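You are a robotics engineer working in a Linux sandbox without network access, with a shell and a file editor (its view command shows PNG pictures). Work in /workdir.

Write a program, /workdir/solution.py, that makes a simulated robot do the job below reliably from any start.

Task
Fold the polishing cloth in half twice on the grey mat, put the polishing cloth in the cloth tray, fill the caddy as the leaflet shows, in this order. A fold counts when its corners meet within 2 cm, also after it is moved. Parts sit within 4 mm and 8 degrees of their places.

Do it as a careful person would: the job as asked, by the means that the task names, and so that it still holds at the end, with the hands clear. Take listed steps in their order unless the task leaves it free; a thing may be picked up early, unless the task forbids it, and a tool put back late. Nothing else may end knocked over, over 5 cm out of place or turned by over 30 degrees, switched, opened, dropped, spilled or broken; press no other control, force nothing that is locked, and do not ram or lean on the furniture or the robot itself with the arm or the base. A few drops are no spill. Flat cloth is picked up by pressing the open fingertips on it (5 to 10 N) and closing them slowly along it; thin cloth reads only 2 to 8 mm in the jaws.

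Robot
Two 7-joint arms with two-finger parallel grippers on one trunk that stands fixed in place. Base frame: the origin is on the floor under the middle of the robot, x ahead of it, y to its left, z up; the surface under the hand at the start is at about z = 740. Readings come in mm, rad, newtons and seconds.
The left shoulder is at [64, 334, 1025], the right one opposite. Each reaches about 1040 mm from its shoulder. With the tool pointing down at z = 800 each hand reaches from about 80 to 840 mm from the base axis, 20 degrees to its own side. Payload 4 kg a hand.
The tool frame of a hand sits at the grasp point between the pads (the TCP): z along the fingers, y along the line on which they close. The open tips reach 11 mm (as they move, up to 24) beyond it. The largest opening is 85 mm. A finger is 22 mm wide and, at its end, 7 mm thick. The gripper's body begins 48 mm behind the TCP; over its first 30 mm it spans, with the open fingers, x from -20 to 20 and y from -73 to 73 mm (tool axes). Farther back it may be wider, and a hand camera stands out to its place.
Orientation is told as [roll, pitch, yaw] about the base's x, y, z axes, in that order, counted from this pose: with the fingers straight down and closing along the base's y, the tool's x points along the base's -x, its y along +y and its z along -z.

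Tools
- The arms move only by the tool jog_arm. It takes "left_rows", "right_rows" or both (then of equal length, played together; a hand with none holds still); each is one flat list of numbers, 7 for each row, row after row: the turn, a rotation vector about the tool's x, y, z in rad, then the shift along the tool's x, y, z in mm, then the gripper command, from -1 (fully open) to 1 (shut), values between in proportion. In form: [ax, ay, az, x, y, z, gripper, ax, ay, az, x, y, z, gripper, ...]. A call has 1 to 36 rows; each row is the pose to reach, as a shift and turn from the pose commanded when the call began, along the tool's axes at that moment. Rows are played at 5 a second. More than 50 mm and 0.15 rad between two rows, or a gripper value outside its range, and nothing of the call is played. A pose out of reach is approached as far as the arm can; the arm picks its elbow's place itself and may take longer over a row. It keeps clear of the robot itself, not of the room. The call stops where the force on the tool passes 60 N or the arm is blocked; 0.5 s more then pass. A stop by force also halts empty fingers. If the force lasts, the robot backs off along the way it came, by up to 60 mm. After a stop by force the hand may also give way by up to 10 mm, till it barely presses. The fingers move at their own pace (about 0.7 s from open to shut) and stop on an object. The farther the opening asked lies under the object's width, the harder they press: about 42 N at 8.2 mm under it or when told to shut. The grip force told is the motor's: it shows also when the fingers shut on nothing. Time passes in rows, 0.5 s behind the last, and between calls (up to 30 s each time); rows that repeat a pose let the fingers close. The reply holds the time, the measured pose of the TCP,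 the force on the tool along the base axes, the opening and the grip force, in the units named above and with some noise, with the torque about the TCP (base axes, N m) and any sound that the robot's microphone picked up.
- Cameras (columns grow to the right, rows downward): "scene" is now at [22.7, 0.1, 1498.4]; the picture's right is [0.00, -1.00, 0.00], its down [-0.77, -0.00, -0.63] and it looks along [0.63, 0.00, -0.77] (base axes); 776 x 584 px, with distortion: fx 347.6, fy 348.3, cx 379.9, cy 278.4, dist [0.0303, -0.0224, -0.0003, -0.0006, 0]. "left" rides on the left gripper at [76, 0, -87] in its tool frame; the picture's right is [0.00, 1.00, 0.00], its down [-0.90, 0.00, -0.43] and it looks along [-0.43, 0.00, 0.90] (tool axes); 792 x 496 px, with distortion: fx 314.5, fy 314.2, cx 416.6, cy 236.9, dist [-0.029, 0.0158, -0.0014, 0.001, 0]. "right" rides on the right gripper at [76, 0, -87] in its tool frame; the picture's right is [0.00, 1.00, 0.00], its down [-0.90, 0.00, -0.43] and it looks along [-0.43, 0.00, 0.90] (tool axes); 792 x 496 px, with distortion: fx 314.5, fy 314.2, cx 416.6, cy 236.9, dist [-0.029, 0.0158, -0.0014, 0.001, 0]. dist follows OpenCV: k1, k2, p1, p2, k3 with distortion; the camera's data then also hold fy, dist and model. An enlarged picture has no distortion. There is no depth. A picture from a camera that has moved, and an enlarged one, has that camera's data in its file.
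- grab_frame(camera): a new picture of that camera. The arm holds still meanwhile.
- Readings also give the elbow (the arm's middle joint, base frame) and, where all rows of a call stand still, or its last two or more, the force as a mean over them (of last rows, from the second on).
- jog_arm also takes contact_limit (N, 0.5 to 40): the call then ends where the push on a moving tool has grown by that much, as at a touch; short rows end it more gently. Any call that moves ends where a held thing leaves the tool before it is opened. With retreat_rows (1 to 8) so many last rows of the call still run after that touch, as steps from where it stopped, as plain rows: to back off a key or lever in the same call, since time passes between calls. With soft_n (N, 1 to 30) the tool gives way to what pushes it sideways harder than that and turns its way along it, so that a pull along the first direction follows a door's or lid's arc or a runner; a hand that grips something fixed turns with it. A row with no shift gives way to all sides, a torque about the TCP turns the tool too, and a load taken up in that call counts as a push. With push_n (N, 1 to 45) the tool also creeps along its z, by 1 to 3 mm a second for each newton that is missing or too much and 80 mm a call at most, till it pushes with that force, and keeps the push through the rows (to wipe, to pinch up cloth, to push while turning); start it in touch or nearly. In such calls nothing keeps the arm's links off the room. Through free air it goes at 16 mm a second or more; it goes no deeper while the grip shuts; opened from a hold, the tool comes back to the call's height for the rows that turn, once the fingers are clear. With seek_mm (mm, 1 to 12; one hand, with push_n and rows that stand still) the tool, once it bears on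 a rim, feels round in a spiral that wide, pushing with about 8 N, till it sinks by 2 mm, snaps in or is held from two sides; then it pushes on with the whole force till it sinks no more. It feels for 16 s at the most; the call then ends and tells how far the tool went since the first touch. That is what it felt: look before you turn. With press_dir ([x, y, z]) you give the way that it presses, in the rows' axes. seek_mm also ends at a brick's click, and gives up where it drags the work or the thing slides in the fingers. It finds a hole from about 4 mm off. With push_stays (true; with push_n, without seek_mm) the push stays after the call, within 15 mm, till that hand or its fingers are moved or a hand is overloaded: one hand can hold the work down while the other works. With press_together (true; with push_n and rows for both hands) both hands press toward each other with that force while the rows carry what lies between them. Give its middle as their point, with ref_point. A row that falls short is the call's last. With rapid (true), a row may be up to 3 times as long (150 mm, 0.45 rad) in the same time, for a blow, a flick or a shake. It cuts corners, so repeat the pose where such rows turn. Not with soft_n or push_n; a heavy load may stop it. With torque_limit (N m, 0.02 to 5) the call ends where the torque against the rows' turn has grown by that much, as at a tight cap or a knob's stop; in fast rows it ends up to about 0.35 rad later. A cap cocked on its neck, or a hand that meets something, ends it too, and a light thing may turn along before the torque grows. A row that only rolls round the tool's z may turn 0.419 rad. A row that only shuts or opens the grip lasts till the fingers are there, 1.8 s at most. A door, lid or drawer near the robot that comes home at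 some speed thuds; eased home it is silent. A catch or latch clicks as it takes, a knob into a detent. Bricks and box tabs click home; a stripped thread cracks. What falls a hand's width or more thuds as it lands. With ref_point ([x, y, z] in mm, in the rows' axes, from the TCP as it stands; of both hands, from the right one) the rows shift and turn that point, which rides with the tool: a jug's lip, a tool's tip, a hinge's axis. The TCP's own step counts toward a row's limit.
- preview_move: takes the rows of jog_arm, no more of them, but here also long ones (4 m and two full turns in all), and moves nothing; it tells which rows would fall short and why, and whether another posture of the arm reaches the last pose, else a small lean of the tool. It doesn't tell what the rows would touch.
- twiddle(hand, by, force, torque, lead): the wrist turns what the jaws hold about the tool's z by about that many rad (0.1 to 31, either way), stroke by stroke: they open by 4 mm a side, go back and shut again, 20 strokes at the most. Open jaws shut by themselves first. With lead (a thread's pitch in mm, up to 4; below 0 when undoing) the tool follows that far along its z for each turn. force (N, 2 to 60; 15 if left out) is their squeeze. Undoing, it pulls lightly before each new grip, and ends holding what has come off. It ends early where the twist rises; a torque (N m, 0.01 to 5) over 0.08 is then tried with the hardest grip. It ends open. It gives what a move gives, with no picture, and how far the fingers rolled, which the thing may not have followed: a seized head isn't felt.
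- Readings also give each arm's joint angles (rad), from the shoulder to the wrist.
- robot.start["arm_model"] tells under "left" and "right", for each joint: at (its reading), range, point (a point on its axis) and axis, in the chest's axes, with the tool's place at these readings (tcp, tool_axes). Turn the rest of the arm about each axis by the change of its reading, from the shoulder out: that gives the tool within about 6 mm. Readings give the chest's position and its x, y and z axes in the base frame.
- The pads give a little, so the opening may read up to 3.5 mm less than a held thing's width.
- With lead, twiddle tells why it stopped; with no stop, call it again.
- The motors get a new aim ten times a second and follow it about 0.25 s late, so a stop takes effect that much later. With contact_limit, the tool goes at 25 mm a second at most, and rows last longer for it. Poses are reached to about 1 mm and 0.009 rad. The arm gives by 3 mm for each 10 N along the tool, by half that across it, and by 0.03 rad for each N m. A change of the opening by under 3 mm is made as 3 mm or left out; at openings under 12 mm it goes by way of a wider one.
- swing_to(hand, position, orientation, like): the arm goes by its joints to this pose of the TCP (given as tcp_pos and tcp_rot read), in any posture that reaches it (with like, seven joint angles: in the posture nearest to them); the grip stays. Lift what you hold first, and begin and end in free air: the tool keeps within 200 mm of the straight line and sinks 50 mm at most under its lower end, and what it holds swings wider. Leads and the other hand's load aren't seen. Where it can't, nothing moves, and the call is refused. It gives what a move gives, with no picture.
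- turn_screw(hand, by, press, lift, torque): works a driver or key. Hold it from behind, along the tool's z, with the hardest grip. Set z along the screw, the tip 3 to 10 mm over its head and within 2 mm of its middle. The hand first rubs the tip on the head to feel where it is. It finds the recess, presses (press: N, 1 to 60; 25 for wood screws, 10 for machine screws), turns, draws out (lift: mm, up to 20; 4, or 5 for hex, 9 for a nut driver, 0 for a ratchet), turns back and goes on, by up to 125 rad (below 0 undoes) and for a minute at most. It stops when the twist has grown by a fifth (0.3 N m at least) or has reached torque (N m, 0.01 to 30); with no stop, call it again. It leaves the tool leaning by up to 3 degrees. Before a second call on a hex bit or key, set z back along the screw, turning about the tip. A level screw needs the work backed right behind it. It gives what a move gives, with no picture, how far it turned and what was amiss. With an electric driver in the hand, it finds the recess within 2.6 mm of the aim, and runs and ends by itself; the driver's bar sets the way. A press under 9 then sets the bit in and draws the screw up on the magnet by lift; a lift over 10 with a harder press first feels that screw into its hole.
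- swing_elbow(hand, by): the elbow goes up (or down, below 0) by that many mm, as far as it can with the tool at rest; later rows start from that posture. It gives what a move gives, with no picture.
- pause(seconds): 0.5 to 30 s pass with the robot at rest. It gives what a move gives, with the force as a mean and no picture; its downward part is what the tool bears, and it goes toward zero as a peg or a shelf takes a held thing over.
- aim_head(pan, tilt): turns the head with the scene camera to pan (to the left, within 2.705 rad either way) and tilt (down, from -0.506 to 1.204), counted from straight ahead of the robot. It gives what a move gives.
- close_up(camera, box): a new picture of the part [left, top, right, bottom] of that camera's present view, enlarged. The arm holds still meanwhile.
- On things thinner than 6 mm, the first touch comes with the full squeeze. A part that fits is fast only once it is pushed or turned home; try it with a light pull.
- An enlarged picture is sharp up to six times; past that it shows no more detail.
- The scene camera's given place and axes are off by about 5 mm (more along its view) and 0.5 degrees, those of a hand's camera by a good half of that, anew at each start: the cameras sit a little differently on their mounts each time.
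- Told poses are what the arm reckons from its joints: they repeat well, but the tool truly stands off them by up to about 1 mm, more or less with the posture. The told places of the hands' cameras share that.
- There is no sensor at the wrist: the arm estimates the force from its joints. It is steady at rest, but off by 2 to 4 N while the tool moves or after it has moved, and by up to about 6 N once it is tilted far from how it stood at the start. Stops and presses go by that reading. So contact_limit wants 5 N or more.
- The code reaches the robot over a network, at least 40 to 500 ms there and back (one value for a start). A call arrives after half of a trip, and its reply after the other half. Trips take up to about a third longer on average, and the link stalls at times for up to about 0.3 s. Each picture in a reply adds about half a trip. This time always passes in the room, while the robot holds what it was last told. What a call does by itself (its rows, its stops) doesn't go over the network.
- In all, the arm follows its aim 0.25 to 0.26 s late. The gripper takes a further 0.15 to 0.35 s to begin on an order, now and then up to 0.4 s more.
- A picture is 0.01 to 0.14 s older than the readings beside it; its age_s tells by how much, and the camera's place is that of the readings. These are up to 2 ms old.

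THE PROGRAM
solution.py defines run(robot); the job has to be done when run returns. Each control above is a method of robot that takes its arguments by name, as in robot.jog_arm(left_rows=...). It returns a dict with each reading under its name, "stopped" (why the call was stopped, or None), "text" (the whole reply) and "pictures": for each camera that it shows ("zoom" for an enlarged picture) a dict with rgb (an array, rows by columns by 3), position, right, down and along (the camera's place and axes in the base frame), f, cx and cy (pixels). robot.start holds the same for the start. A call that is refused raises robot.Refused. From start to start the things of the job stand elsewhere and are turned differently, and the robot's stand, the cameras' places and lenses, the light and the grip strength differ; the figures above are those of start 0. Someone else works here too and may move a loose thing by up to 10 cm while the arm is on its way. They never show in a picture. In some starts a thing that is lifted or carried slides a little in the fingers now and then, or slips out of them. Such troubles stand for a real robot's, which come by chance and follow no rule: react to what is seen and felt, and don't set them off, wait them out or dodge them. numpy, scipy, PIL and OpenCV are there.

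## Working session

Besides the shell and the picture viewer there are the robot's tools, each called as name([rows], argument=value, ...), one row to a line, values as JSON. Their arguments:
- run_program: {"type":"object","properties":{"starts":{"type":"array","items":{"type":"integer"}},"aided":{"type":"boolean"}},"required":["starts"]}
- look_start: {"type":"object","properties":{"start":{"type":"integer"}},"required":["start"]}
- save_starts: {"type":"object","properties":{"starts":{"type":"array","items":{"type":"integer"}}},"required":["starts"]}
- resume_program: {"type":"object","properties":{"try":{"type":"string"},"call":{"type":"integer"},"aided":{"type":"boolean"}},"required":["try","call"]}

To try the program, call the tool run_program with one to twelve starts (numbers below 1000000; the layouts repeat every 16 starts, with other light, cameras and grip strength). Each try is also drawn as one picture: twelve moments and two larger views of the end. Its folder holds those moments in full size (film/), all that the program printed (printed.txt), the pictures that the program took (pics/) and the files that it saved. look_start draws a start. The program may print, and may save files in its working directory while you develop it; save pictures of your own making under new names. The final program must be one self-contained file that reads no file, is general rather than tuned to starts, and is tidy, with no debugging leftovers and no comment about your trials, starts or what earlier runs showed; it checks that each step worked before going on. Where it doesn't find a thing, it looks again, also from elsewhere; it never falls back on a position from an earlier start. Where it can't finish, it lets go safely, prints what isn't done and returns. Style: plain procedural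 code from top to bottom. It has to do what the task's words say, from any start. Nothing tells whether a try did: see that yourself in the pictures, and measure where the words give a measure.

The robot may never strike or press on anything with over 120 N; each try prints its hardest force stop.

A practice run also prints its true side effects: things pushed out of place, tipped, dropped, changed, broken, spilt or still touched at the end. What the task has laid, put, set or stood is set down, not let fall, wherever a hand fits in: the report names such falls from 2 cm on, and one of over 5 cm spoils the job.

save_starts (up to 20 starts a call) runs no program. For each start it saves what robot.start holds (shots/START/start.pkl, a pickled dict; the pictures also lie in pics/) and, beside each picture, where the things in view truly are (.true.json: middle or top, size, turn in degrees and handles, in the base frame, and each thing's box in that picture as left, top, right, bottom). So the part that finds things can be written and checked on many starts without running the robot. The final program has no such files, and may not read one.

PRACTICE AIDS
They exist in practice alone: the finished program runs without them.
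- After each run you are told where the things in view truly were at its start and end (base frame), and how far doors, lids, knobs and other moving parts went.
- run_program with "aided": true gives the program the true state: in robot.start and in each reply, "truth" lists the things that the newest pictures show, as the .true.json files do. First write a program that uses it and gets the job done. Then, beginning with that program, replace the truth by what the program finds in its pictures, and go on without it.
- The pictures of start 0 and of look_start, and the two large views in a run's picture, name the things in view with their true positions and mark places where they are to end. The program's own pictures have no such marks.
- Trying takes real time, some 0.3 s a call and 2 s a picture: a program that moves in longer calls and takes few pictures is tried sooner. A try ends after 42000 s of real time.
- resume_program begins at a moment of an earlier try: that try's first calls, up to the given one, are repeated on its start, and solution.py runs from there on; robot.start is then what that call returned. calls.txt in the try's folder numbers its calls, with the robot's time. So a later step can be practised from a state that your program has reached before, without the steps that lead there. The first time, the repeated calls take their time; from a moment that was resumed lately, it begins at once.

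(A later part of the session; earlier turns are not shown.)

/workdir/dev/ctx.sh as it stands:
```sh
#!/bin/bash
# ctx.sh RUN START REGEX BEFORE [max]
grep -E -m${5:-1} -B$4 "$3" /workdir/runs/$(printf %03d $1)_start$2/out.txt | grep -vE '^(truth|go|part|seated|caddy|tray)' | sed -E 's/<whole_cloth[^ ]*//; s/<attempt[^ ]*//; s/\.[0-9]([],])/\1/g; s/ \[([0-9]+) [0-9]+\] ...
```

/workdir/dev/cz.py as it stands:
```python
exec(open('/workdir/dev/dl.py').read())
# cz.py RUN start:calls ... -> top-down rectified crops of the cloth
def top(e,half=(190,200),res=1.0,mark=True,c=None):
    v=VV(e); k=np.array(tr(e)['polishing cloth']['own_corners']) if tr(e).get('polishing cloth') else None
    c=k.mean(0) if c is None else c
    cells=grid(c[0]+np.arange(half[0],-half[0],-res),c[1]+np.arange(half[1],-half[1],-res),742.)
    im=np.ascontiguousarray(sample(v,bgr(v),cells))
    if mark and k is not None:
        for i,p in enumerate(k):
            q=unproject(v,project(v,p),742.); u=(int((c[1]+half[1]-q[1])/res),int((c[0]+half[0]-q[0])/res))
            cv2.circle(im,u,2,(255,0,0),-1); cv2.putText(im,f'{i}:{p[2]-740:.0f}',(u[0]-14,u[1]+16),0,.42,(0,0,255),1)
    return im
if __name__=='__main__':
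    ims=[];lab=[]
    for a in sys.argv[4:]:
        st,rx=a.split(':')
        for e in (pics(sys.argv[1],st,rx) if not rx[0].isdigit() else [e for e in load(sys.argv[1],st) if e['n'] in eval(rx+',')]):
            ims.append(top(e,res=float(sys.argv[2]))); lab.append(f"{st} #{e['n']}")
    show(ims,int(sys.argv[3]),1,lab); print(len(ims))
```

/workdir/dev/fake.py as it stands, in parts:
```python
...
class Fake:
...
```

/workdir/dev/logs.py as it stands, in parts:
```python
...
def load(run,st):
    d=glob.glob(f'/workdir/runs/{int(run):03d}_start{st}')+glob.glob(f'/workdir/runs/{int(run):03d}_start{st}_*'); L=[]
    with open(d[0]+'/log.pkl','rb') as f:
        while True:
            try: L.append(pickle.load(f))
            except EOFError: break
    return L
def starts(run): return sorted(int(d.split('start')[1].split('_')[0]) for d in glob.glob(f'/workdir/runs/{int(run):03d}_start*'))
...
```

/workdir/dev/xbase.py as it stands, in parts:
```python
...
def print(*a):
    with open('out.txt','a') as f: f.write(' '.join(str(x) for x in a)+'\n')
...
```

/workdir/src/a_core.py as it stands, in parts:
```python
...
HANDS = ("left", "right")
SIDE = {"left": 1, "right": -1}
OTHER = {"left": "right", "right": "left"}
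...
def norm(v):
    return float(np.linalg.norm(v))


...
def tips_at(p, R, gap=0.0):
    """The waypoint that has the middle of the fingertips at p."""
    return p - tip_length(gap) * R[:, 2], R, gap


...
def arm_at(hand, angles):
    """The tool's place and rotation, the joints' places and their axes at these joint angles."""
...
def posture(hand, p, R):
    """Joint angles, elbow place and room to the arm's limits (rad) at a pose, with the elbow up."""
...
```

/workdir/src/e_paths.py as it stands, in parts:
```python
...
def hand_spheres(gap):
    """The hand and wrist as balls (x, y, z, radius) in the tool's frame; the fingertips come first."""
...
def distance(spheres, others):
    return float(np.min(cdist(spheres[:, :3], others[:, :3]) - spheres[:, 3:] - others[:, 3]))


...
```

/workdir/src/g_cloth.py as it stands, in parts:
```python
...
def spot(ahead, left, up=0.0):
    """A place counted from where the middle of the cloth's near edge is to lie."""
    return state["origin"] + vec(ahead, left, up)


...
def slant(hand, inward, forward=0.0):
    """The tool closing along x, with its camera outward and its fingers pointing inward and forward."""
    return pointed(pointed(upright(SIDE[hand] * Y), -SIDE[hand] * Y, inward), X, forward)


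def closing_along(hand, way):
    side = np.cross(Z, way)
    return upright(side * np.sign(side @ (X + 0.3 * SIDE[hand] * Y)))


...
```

View /workdir/view/a.png

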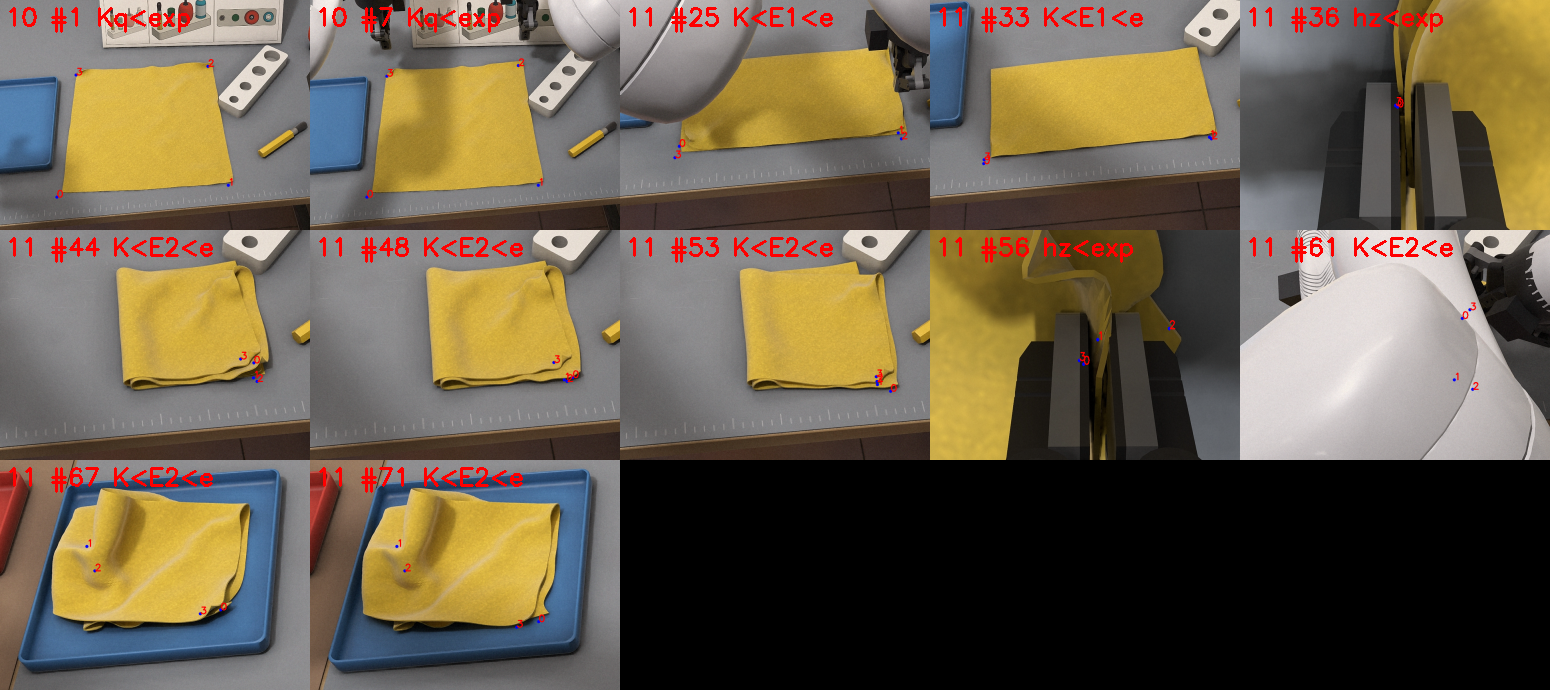

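```bash
cd /workdir
cat > /tmp/t.py <<'E'
exec(open('/workdir/dev/fake.py').read().split("if __name__")[0])
f=Fake(403,185)
def body(h,q,g):
    at,T,pts,ax=arm_at(h,q); o=hand_spheres(g); o[:,:3]=at+o[:,:3]@T.T
    return np.vstack([o,np.column_stack([np.linspace(pts[5],pts[3],6),np.full(6,48)])]),pts
for st in starts(15):
    for e in load(15,st):
        r=e['r']
        if 'other arm' in r.get('text',''):
            B={h:body(h,np.array(r[h+'_joint angles']),r[h+'_gripper_width'])[0] for h in HANDS}
            D=cdist(B['left'][:,:3],B['right'][:,:3])-B['left'][:,3:]-B['right'][:,3]; i,j=np.unravel_index(D.argmin(),D.shape)
            print(st,e['n'],e['who'][:25],round(D.min()),i,j,np.round(r['left_tcp_pos']),np.round(r['right_tcp_pos']))
for e in load(15,137):
    if 86<=e['n']<=104 and 'left_tcp_pos' in e['r']:
        r=e['r']; print(e['n'],e['name'][:7],e['who'][:22],np.round(r['right_tcp_pos']),np.round(r['right_elbow']),np.array(r['right_joint angles']),'L',np.round(r['left_tcp_pos']),np.round(r['left_elbow']),[l for l in r['text'].split('\n') if 'leant' in l or 'stopped' in l])
E
python3 /tmp/t.py | cut -c1-330
```

```text
20 145 pinch<take_tip<spread 33 20 24 [ 520. -140.  856.] [ 730. -221.  802.]
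46 94 pinch<take_tip<spread 25 23 20 [626.  75. 800.] [440.  37. 861.]
59 140 pinch<take_tip<spread 12 22 20 [678.  71. 800.] [528.  89. 860.]
76 61 pinch<take_tip<spread 24 20 23 [ 481. -110.  861.] [ 679. -143.  800.]
76 123 pinch<take_tip<spread 11 22 20 [679. 108. 800.] [557.  92. 860.]
104 171 pinch<take_tip<spread -13 18 15 [536. -96. 800.] [ 587. -170.  770.]
104 174 release<free_hands<attemp -13 18 14 [ 541. -105.  827.] [ 576. -179.  802.]
189 137 pinch<take_tip<spread 9 23 20 [628.  32. 800.] [436.  60. 858.]
87 jog_arm pinch<fold_once<whole_ [ 399. -145.  786.] [ 254. -187. 1370.] [ 0.66  0.61  0.22  2.05 -0.24  0.52 -1.08] L [407. 149. 785.] [ 267.  205. 1370.] []
88 jog_arm pinch<fold_once<whole_ [ 399. -144.  763.] [ 271. -182. 1357.] [ 0.63  0.66  0.19  2.07 -0.27  0.43 -1.05] L [407. 149. 763.] [ 283.  200. 1357.] []
89 jog_arm pinch<fold_once<whole_ [ 414. -131.  766.] [ 273. -174. 1352.] [ 0.65  0.68  0.2   2.   -0.26  0.5  -1.07] L [421. 135. 765.] [ 284.  189. 1352.] []
90 jog_arm carry<carry_abreast<fo [ 413. -154. 1094.] [  83. -332. 1445.] [ 0.17  0.05  0.17  1.83 -0.64  1.22 -1.32] L [ 413.  138. 1094.] [  82.  333. 1445.] []
91 jog_arm carry<carry_abreast<fo [ 338. -159. 1094.] [   7. -344. 1442.] [ 0.16 -0.13  0.15  2.   -0.62  1.21 -1.34] L [ 339.  142. 1094.] [   9.  341. 1442.] []
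92 jog_arm carry<carry_abreast<la [ 622. -155.  814.] [ 359. -243. 1308.] [ 0.3   0.83  0.27  1.45 -0.64  0.88 -1.27] L [621. 138. 814.] [ 360.  245. 1308.] []
94 jog_arm carry<fold_once<whole_ [ 402. -140.  812.] [ 286. -355. 1379.] [-0.08  0.57 -0.34  2.25 -0.97  0.3  -0.24] L [417. 163. 811.] [ 291.  361. 1375.] []
95 swing_e carry<fold_once<whole_ [ 403. -140.  812.] [ 280. -322. 1384.] [ 0.06  0.55 -0.14  2.25 -1.13  0.39 -0.1 ] L [417. 163. 811.] [ 291.  360. 1375.] []
96 jog_arm carry<fold_once<whole_ [ 374. -141.  778.] [ 334. -436. 1326.] [-0.35  0.78 -0.71  2.34 -1.41 -0.03  0.39] L [390. 164. 780.] [ 321.  412. 1344.] ['the right upper arm leant on something, up to 36 N', 'stopped in row 2 (right hand): the arm was blocked (upper arm on something outside); the commanded pose is now the me
97 swing_e free_hands<attempt<exp [ 374. -141.  778.] [ 334. -436. 1326.] [-0.35  0.78 -0.71  2.34 -1.4  -0.03  0.39] L [390. 165. 780.] [ 321.  412. 1345.] ['the right upper arm leant on something, up to 5 N']
98 jog_arm go<travel<park [ 373. -127.  786.] [ 333. -438. 1326.] [-0.35  0.78 -0.74  2.34 -1.4  -0.01  0.39] L [386. 158. 965.] [ 141.  345. 1437.] ['the right upper arm leant on something, up to 32 N']
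99 swing_t swing<travel<park<surv [ 364. -110.  796.] [ 334. -438. 1326.] [-0.35  0.78 -0.74  2.34 -1.4   0.05  0.39] L [364. 268. 970.] [ 127.  350. 1440.] ['the right upper arm leant on something, up to 73 N', 'stopped (right hand): the arm was blocked (upper arm on something outside); the commanded pose is now the measured on
100 swing_e free_hands<attempt<exp [356. -88. 811.] [ 311. -343. 1363.] [-0.03  0.64 -0.29  2.35 -1.53  0.46  0.49] L [365. 266. 970.] [ 128.  350. 1440.] ['the right upper arm leant on something, up to 33 N']
101 jog_arm free_hands<attempt<exp [387. -88. 810.] [ 318. -340. 1357.] [-0.02  0.66 -0.25  2.25 -1.38  0.49  0.33] L [563. 266. 797.] [ 364.  370. 1313.] []
102 jog_arm release<free_hands<att [387. -88. 812.] [ 315. -340. 1360.] [-0.02  0.65 -0.25  2.25 -1.36  0.49  0.31] L [562. 266. 800.] [ 362.  370. 1315.] []
103 jog_arm release<free_hands<att [ 388. -104.  882.] [ 240. -334. 1405.] [ 0.01  0.44 -0.15  2.21 -1.06  0.67 -0.04] L [564. 272. 870.] [ 331.  368. 1345.] []
104 jog_arm go<travel<park [ 388. -104.  881.] [ 240. -335. 1405.] [ 0.01  0.45 -0.15  2.21 -1.06  0.67 -0.04] L [ 300.  418. 1000.] [  31.  325. 1445.] []
```

```bash
cd /workdir && cat > /tmp/t.py <<'E'
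exec(open('/workdir/dev/fake.py').read().split("if __name__")[0])
f=Fake(403,185); D=[]
for e in load(15,146):
    r=e['r']
    if 'right_elbow' in r:
        q=np.array(r['right_joint angles']); at,T,pts,ax=arm_at('right',q); d=np.array(r['right_elbow'])-pts[3]; D.append([d@ax[3],norm(d-(d@ax[3])*ax[3])])
print(np.mean(D,0),np.std(D,0))
def body(h,p,R,g):
    q=posture(h,p,R)[0]; at,T,pts,ax=arm_at(h,q); o=hand_spheres(g); o[:,:3]=p+o[:,:3]@R.T
    return np.vstack([o,np.column_stack([np.linspace(p-309*R[:,2],posture(h,p,R)[1],6),np.full(6,48)])])
for F,E in((303,185),(453,85)):
  f=Fake(F,E)
  for lean in(.3,.6,.8):
    for span in (200,280):
      out=[]
      for a,l in((0,0),(0,60),(0,120),(60,60),(60,120),(110,0),(110,60),(110,120)):
        m=999
        for taker in HANDS:
            h=OTHER[taker]; B=body(h,*tips_at(spot(235,SIDE[h]*span/2,50),slant(h,lean,lean/5)))
            for up in(0,50):
                m=min(m,distance(B,body(taker,*tips_at(spot(a+15,SIDE[h]*l,up),closing_along(taker,X),44))))
        out.append(round(m))
      print(F,lean,span,out,round(posture('right',*tips_at(spot(235,-span/2,50),slant('right',lean,lean/5))[:2])[2],2))
E
python3 /tmp/t.py
```

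```text
[-0.02  0.5 ] [0.36 0.24]
303 0.3 200 [148, 112, 70, 63, 38, 85, 31, -9] 0.54
303 0.3 280 [176, 135, 93, 92, 52, 120, 68, 14] 0.55
303 0.6 200 [162, 123, 101, 78, 43, 94, 45, 2] 0.55
303 0.6 280 [193, 148, 114, 108, 64, 128, 78, 30] 0.59
303 0.8 200 [170, 130, 103, 86, 49, 95, 51, 12] 0.69
303 0.8 280 [198, 157, 119, 113, 72, 130, 79, 35] 0.73
453 0.3 200 [121, 65, 14, 54, -1, 85, 31, -9] 0.83
453 0.3 280 [149, 92, 38, 86, 29, 120, 68, 14] 0.83
453 0.6 200 [162, 121, 63, 78, 43, 94, 45, 2] 0.9
453 0.6 280 [193, 148, 91, 108, 64, 128, 78, 30] 0.89
453 0.8 200 [170, 130, 92, 86, 49, 95, 51, 12] 0.85
453 0.8 280 [198, 157, 117, 113, 72, 130, 79, 35] 0.8
```

```bash
cd /workdir; ls; wc -l src/*.py; cat src/a_core.py
```

```text
__pycache__
dev
pics
runs
shots
solution.py
src
start0
view
  237 src/a_core.py
  112 src/c_camera.py
  180 src/d_things.py
  118 src/e_paths.py
  306 src/f_parts.py
  321 src/g_cloth.py
   88 src/x_run.py
   50 src/z_dev.py
 1412 total
"""Fold the polishing cloth twice, lay it in the tray, then fill the cleaning caddy.

Lengths are in mm, angles in rad, places in the robot's base frame.
"""
import cv2
import numpy as np
from scipy.fft import irfft2, rfft2
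from scipy.optimize import least_squares, minimize
from scipy.spatial.distance import cdist
from scipy.spatial.transform import Rotation

HANDS = ("left", "right")
SIDE = {"left": 1, "right": -1}
OTHER = {"left": "right", "right": "left"}
X, Y, Z = np.eye(3)
TOOL_DOWN = np.diag([-1.0, 1.0, -1.0])
TABLE = 740.0
OPEN = 85.0

SHOULDER = {"left": np.array([60.0, 332.0, 1025.0]), "right": np.array([60.0, -332.0, 1025.0])}
UPPER_ARM, FOREARM, WRIST_TO_TCP = 421.0, 314.5, 309.5
JOINT_SIGN = {"left": np.array([-1, 1, 1, 1, 1, 1, 1]), "right": np.array([1, 1, -1, 1, -1, 1, -1])}
JOINT_LIMIT = np.array([3.054, 2.199, 3.054, 2.53, 3.054, 2.042, 3.054])

MAT = (690, 910)
TRAY = (230, 22)
LEAFLET = 420
CLOTH = 315
CADDY = (204, 58, 28)
COLOURS = {"teal": (187, 19, 0.17), "red": (9, 16, 0.55), "green": (135, 32, 0.2), "yellow": (48, 14, 0.38), "blue": (209, 13, 0.33)}
# In the leaflet's order. Shapes are rings (height, radius) from the foot up; a hole is (place along the caddy, diameter).
PARTS = {
    "cleaner bottle": {
        "colour": "teal", "width": 34, "squeeze": 28, "middle": 44, "grip": 72, "slope": 0, "label": True,
        "hole": (76, 35.6),
        "shape": [("colour", [(0, 17), (28, 17)]), ("unsure", [(28, 17), (68, 17)]), ("colour", [(68, 17), (76, 17), (82, 11)]),
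                  ("white", [(82, 9.5), (97, 9.5), (112, 6.5)])]},
    "dust blower": {
        "colour": "red", "width": 50, "squeeze": 40, "middle": 57, "grip": 59, "slope": 0.2, "label": False,
        "hole": (18, 29.6),
        "shape": [("black", [(0, 14), (26, 14)]),
                  ("colour", [(26, 14), (33, 20), (44, 24), (57, 25), (70, 24.5), (81, 21), (89, 13)]),
                  ("black", [(89, 9), (98, 4)]), ("black", [(98, 4), (128, 2)])]},
    "swab tube": {
        "colour": "green", "width": 24, "squeeze": 19, "middle": 42, "grip": 72, "slope": 0, "label": True,
        "hole": (-38, 24.6),
        "shape": [("colour", [(0, 11.5), (30, 11.5)]), ("white", [(30, 11.5), (61, 11.5)]), ("colour", [(61, 11.5), (68, 11.5)]),
                  ("colour", [(68, 12.5), (83, 12.5)])]},
    "lens brush": {
        "colour": "yellow", "width": 17, "squeeze": 9, "middle": 42, "grip": 64, "slope": 0, "label": False,
        "hole": (-84, 19),
        "shape": [("colour", [(0, 8.6), (84, 8.6)]), ("unsure", [(84, 6), (98, 6)]), ("black", [(98, 6), (115, 7.5), (125, 5)])]},
}
HOLE_DEPTH = 23

state = {}


class Failed(Exception):
    """A step did not work out."""


def need(condition, trouble):
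    if not condition:
        raise Failed(trouble)


# ---------------------------------------------------------------- geometry

def vec(*values):
    return np.array(values, float)


def norm(v):
    return float(np.linalg.norm(v))


def unit(v):
    return np.asarray(v, float) / (norm(v) + 1e-12)


def level(p, z=0.0):
    return vec(p[0], p[1], z)


def heading(angle):
    return vec(np.cos(angle), np.sin(angle), 0)


def bearing(v):
    return float(np.arctan2(v[1], v[0]))


def wrap(angle):
    return (angle + np.pi) % (2 * np.pi) - np.pi


def spin(axis, angle):
    return Rotation.from_rotvec(unit(axis) * angle).as_matrix()


def turn_between(first, second):
    return Rotation.from_matrix(second @ first.T).as_rotvec()


def upright(camera_side):
    """The tool straight down, with its camera on the given side."""
    x = unit(level(camera_side))
    return np.column_stack([x, np.cross(-Z, x), -Z])


def pointed(R, toward, angle):
    """The tool tipped so that its fingers point more toward a level direction."""
    return spin(np.cross(-Z, level(toward)), angle) @ R


def tip_length(gap):
    """How far the fingertips reach beyond the TCP at this opening."""
    return 24 - 57.15 + np.sqrt(57.15 ** 2 - (gap / 2 - 6.2) ** 2)


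def tips_at(p, R, gap=0.0):
    """The waypoint that has the middle of the fingertips at p."""
    return p - tip_length(gap) * R[:, 2], R, gap


# ---------------------------------------------------------------- arms

def pose(hand):
    now = state["now"]
    R = Rotation.from_euler("xyz", now[hand + "_tcp_rot"]).as_matrix() @ TOOL_DOWN
    return np.array(now[hand + "_tcp_pos"], float), R


def tips(hand):
    p, R = pose(hand)
    return p + tip_length(state["gap"][hand]) * R[:, 2]


def width(hand):
    return state["now"][hand + "_gripper_width"]


def joints(hand):
    return np.array(state["now"][hand + "_joint angles"])


def move(ways, step=40.0, hold=0, **options):
    """Play each hand's waypoints (place, rotation, opening; None keeps it) in straight lines.

    Returns whether the hands got there.
    """
    ways = {hand: way if isinstance(way, list) else [way] for hand, way in ways.items()}
    last = {hand: (*state["aim"][hand], state["gap"][hand]) for hand in ways}
    rows = {hand: [] for hand in ways}
    for goals in zip(*ways.values()):
        count, legs = 1, {}
        for hand, goal in zip(ways, goals):
            goal = (*goal, None, None)
            p, R, gap = (old if new is None else new for old, new in zip(last[hand], goal))
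            turn = Rotation.from_matrix(last[hand][1].T @ R).as_rotvec()
            count = max(count, int(np.ceil(max(norm(p - last[hand][0]) / step, norm(turn) / 0.145))))
            legs[hand] = (*last[hand][:2], p - last[hand][0], turn, gap)
            last[hand] = (p, R, gap)
        for hand, (p, R, shift, turn, gap) in legs.items():
            rows[hand] += [(p + shift * k, R @ Rotation.from_rotvec(turn * k).as_matrix(), gap)
                           for k in np.arange(1, count + 1) / count]
    rows = {hand: played + played[-1:] * hold for hand, played in rows.items()}
    while rows[hand]:
        count = safe_rows(rows.get("right", []))
        if count == 0:
            state["now"] = state["robot"].swing_elbow(hand="right", by=150)
            count = safe_rows(rows["right"])
            need(count, "the right elbow would meet the wall")
        lists = {}
        for hand in ways:
            p0, R0 = state["aim"][hand]
            lists[hand + "_rows"] = [
                float(number) for p, R, gap in rows[hand][:count]
                for number in (*Rotation.from_matrix(R0.T @ R).as_rotvec(), *R0.T @ (p - p0), 1 - 2 * gap / OPEN)]
        state["now"] = now = state["robot"].jog_arm(**lists, **options)
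        arrived = not now["stopped"] and "out of reach" not in now["text"]
        for hand in ways:
            p, R, state["gap"][hand] = rows[hand][:count][-1]
            state["aim"][hand] = (p, R) if arrived and "push_n" not in options else pose(hand)
            del rows[hand][:count]
        if not arrived:
            return False
    return True


def arm_at(hand, angles):
    """The tool's place and rotation, the joints' places and their axes at these joint angles."""
    model, R, shift, points, axes = state["arms"][hand], np.eye(3), state["now"]["chest position"], [], []
    for at, point, axis, angle in zip(model["at"], model["point"], model["axis"], angles):
        points.append(R @ point + shift)
        axes.append(R @ axis)
        turn = spin(axes[-1], angle - at)
        R, shift = turn @ R, turn @ (shift - points[-1]) + points[-1]
    return R @ model["tcp"] + shift, R @ np.transpose(model["tool_axes"]), np.array(points), np.array(axes)


def safe_rows(rows):
    """How many of these rows the right arm can play, by the least joint motion, before its elbow nears the wall."""
    angles = joints("right")
    for count, (p, R, _) in enumerate(rows[:36]):
        for _ in range(3):
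            at, turned, points, axes = arm_at("right", angles)
            slopes = np.hstack([np.cross(axes, at - points) / 1000, axes]).T
            angles = angles + np.linalg.lstsq(slopes, np.append((p - at) / 1000, turn_between(turned, R)), rcond=0.01)[0]
        if points[3, 1] < min(state.get("wall", -490) + 110, posture("right", p, R)[1][1] - 20):
            return count
    return 36


def swing(hand, p, R):
    """Go by the joints to a pose in free air, ending with the elbow up."""
    rot = Rotation.from_matrix(R @ TOOL_DOWN).as_euler("xyz")
    state["now"] = now = state["robot"].swing_to(hand=hand, position=[float(v) for v in p], orientation=list(map(float, rot)),
                                                 like=[float(v) for v in posture(hand, p, R)[0]])
    state["aim"][hand] = pose(hand)
    need(not now["stopped"], f"the {hand} arm was stopped on its way")


def posture(hand, p, R):
    """Joint angles, elbow place and room to the arm's limits (rad) at a pose, with the elbow up."""
    wrist, shoulder = p - WRIST_TO_TCP * R[:, 2], SHOULDER[hand]
    span, line = norm(wrist - shoulder), unit(wrist - shoulder)
    hinge = unit(np.cross(Z, line))
    along = min((UPPER_ARM ** 2 - FOREARM ** 2 + span ** 2) / (2 * span), UPPER_ARM)
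    upper = along * line + np.sqrt(UPPER_ARM ** 2 - along ** 2) * np.cross(line, hinge)
    fore = unit(wrist - shoulder - upper)
    M = np.array([np.cross(hinge, fore), hinge, fore]) @ R @ np.diag([-1.0, -1.0, 1.0])
    angles = vec(bearing(line), np.arctan2(upper @ unit(level(line)), upper[2]), 0, np.arccos(np.clip(fore @ unit(upper), -1, 1)),
                 np.arctan2(M[1, 2], M[0, 2]), np.arccos(np.clip(M[2, 2], -1, 1)), np.arctan2(M[2, 1], -M[2, 0]))
    room = min(*(JOINT_LIMIT - np.abs(angles)), angles[3] - 0.1, angles[5] - 0.2)
    return angles * JOINT_SIGN[hand], shoulder + upper, room
```

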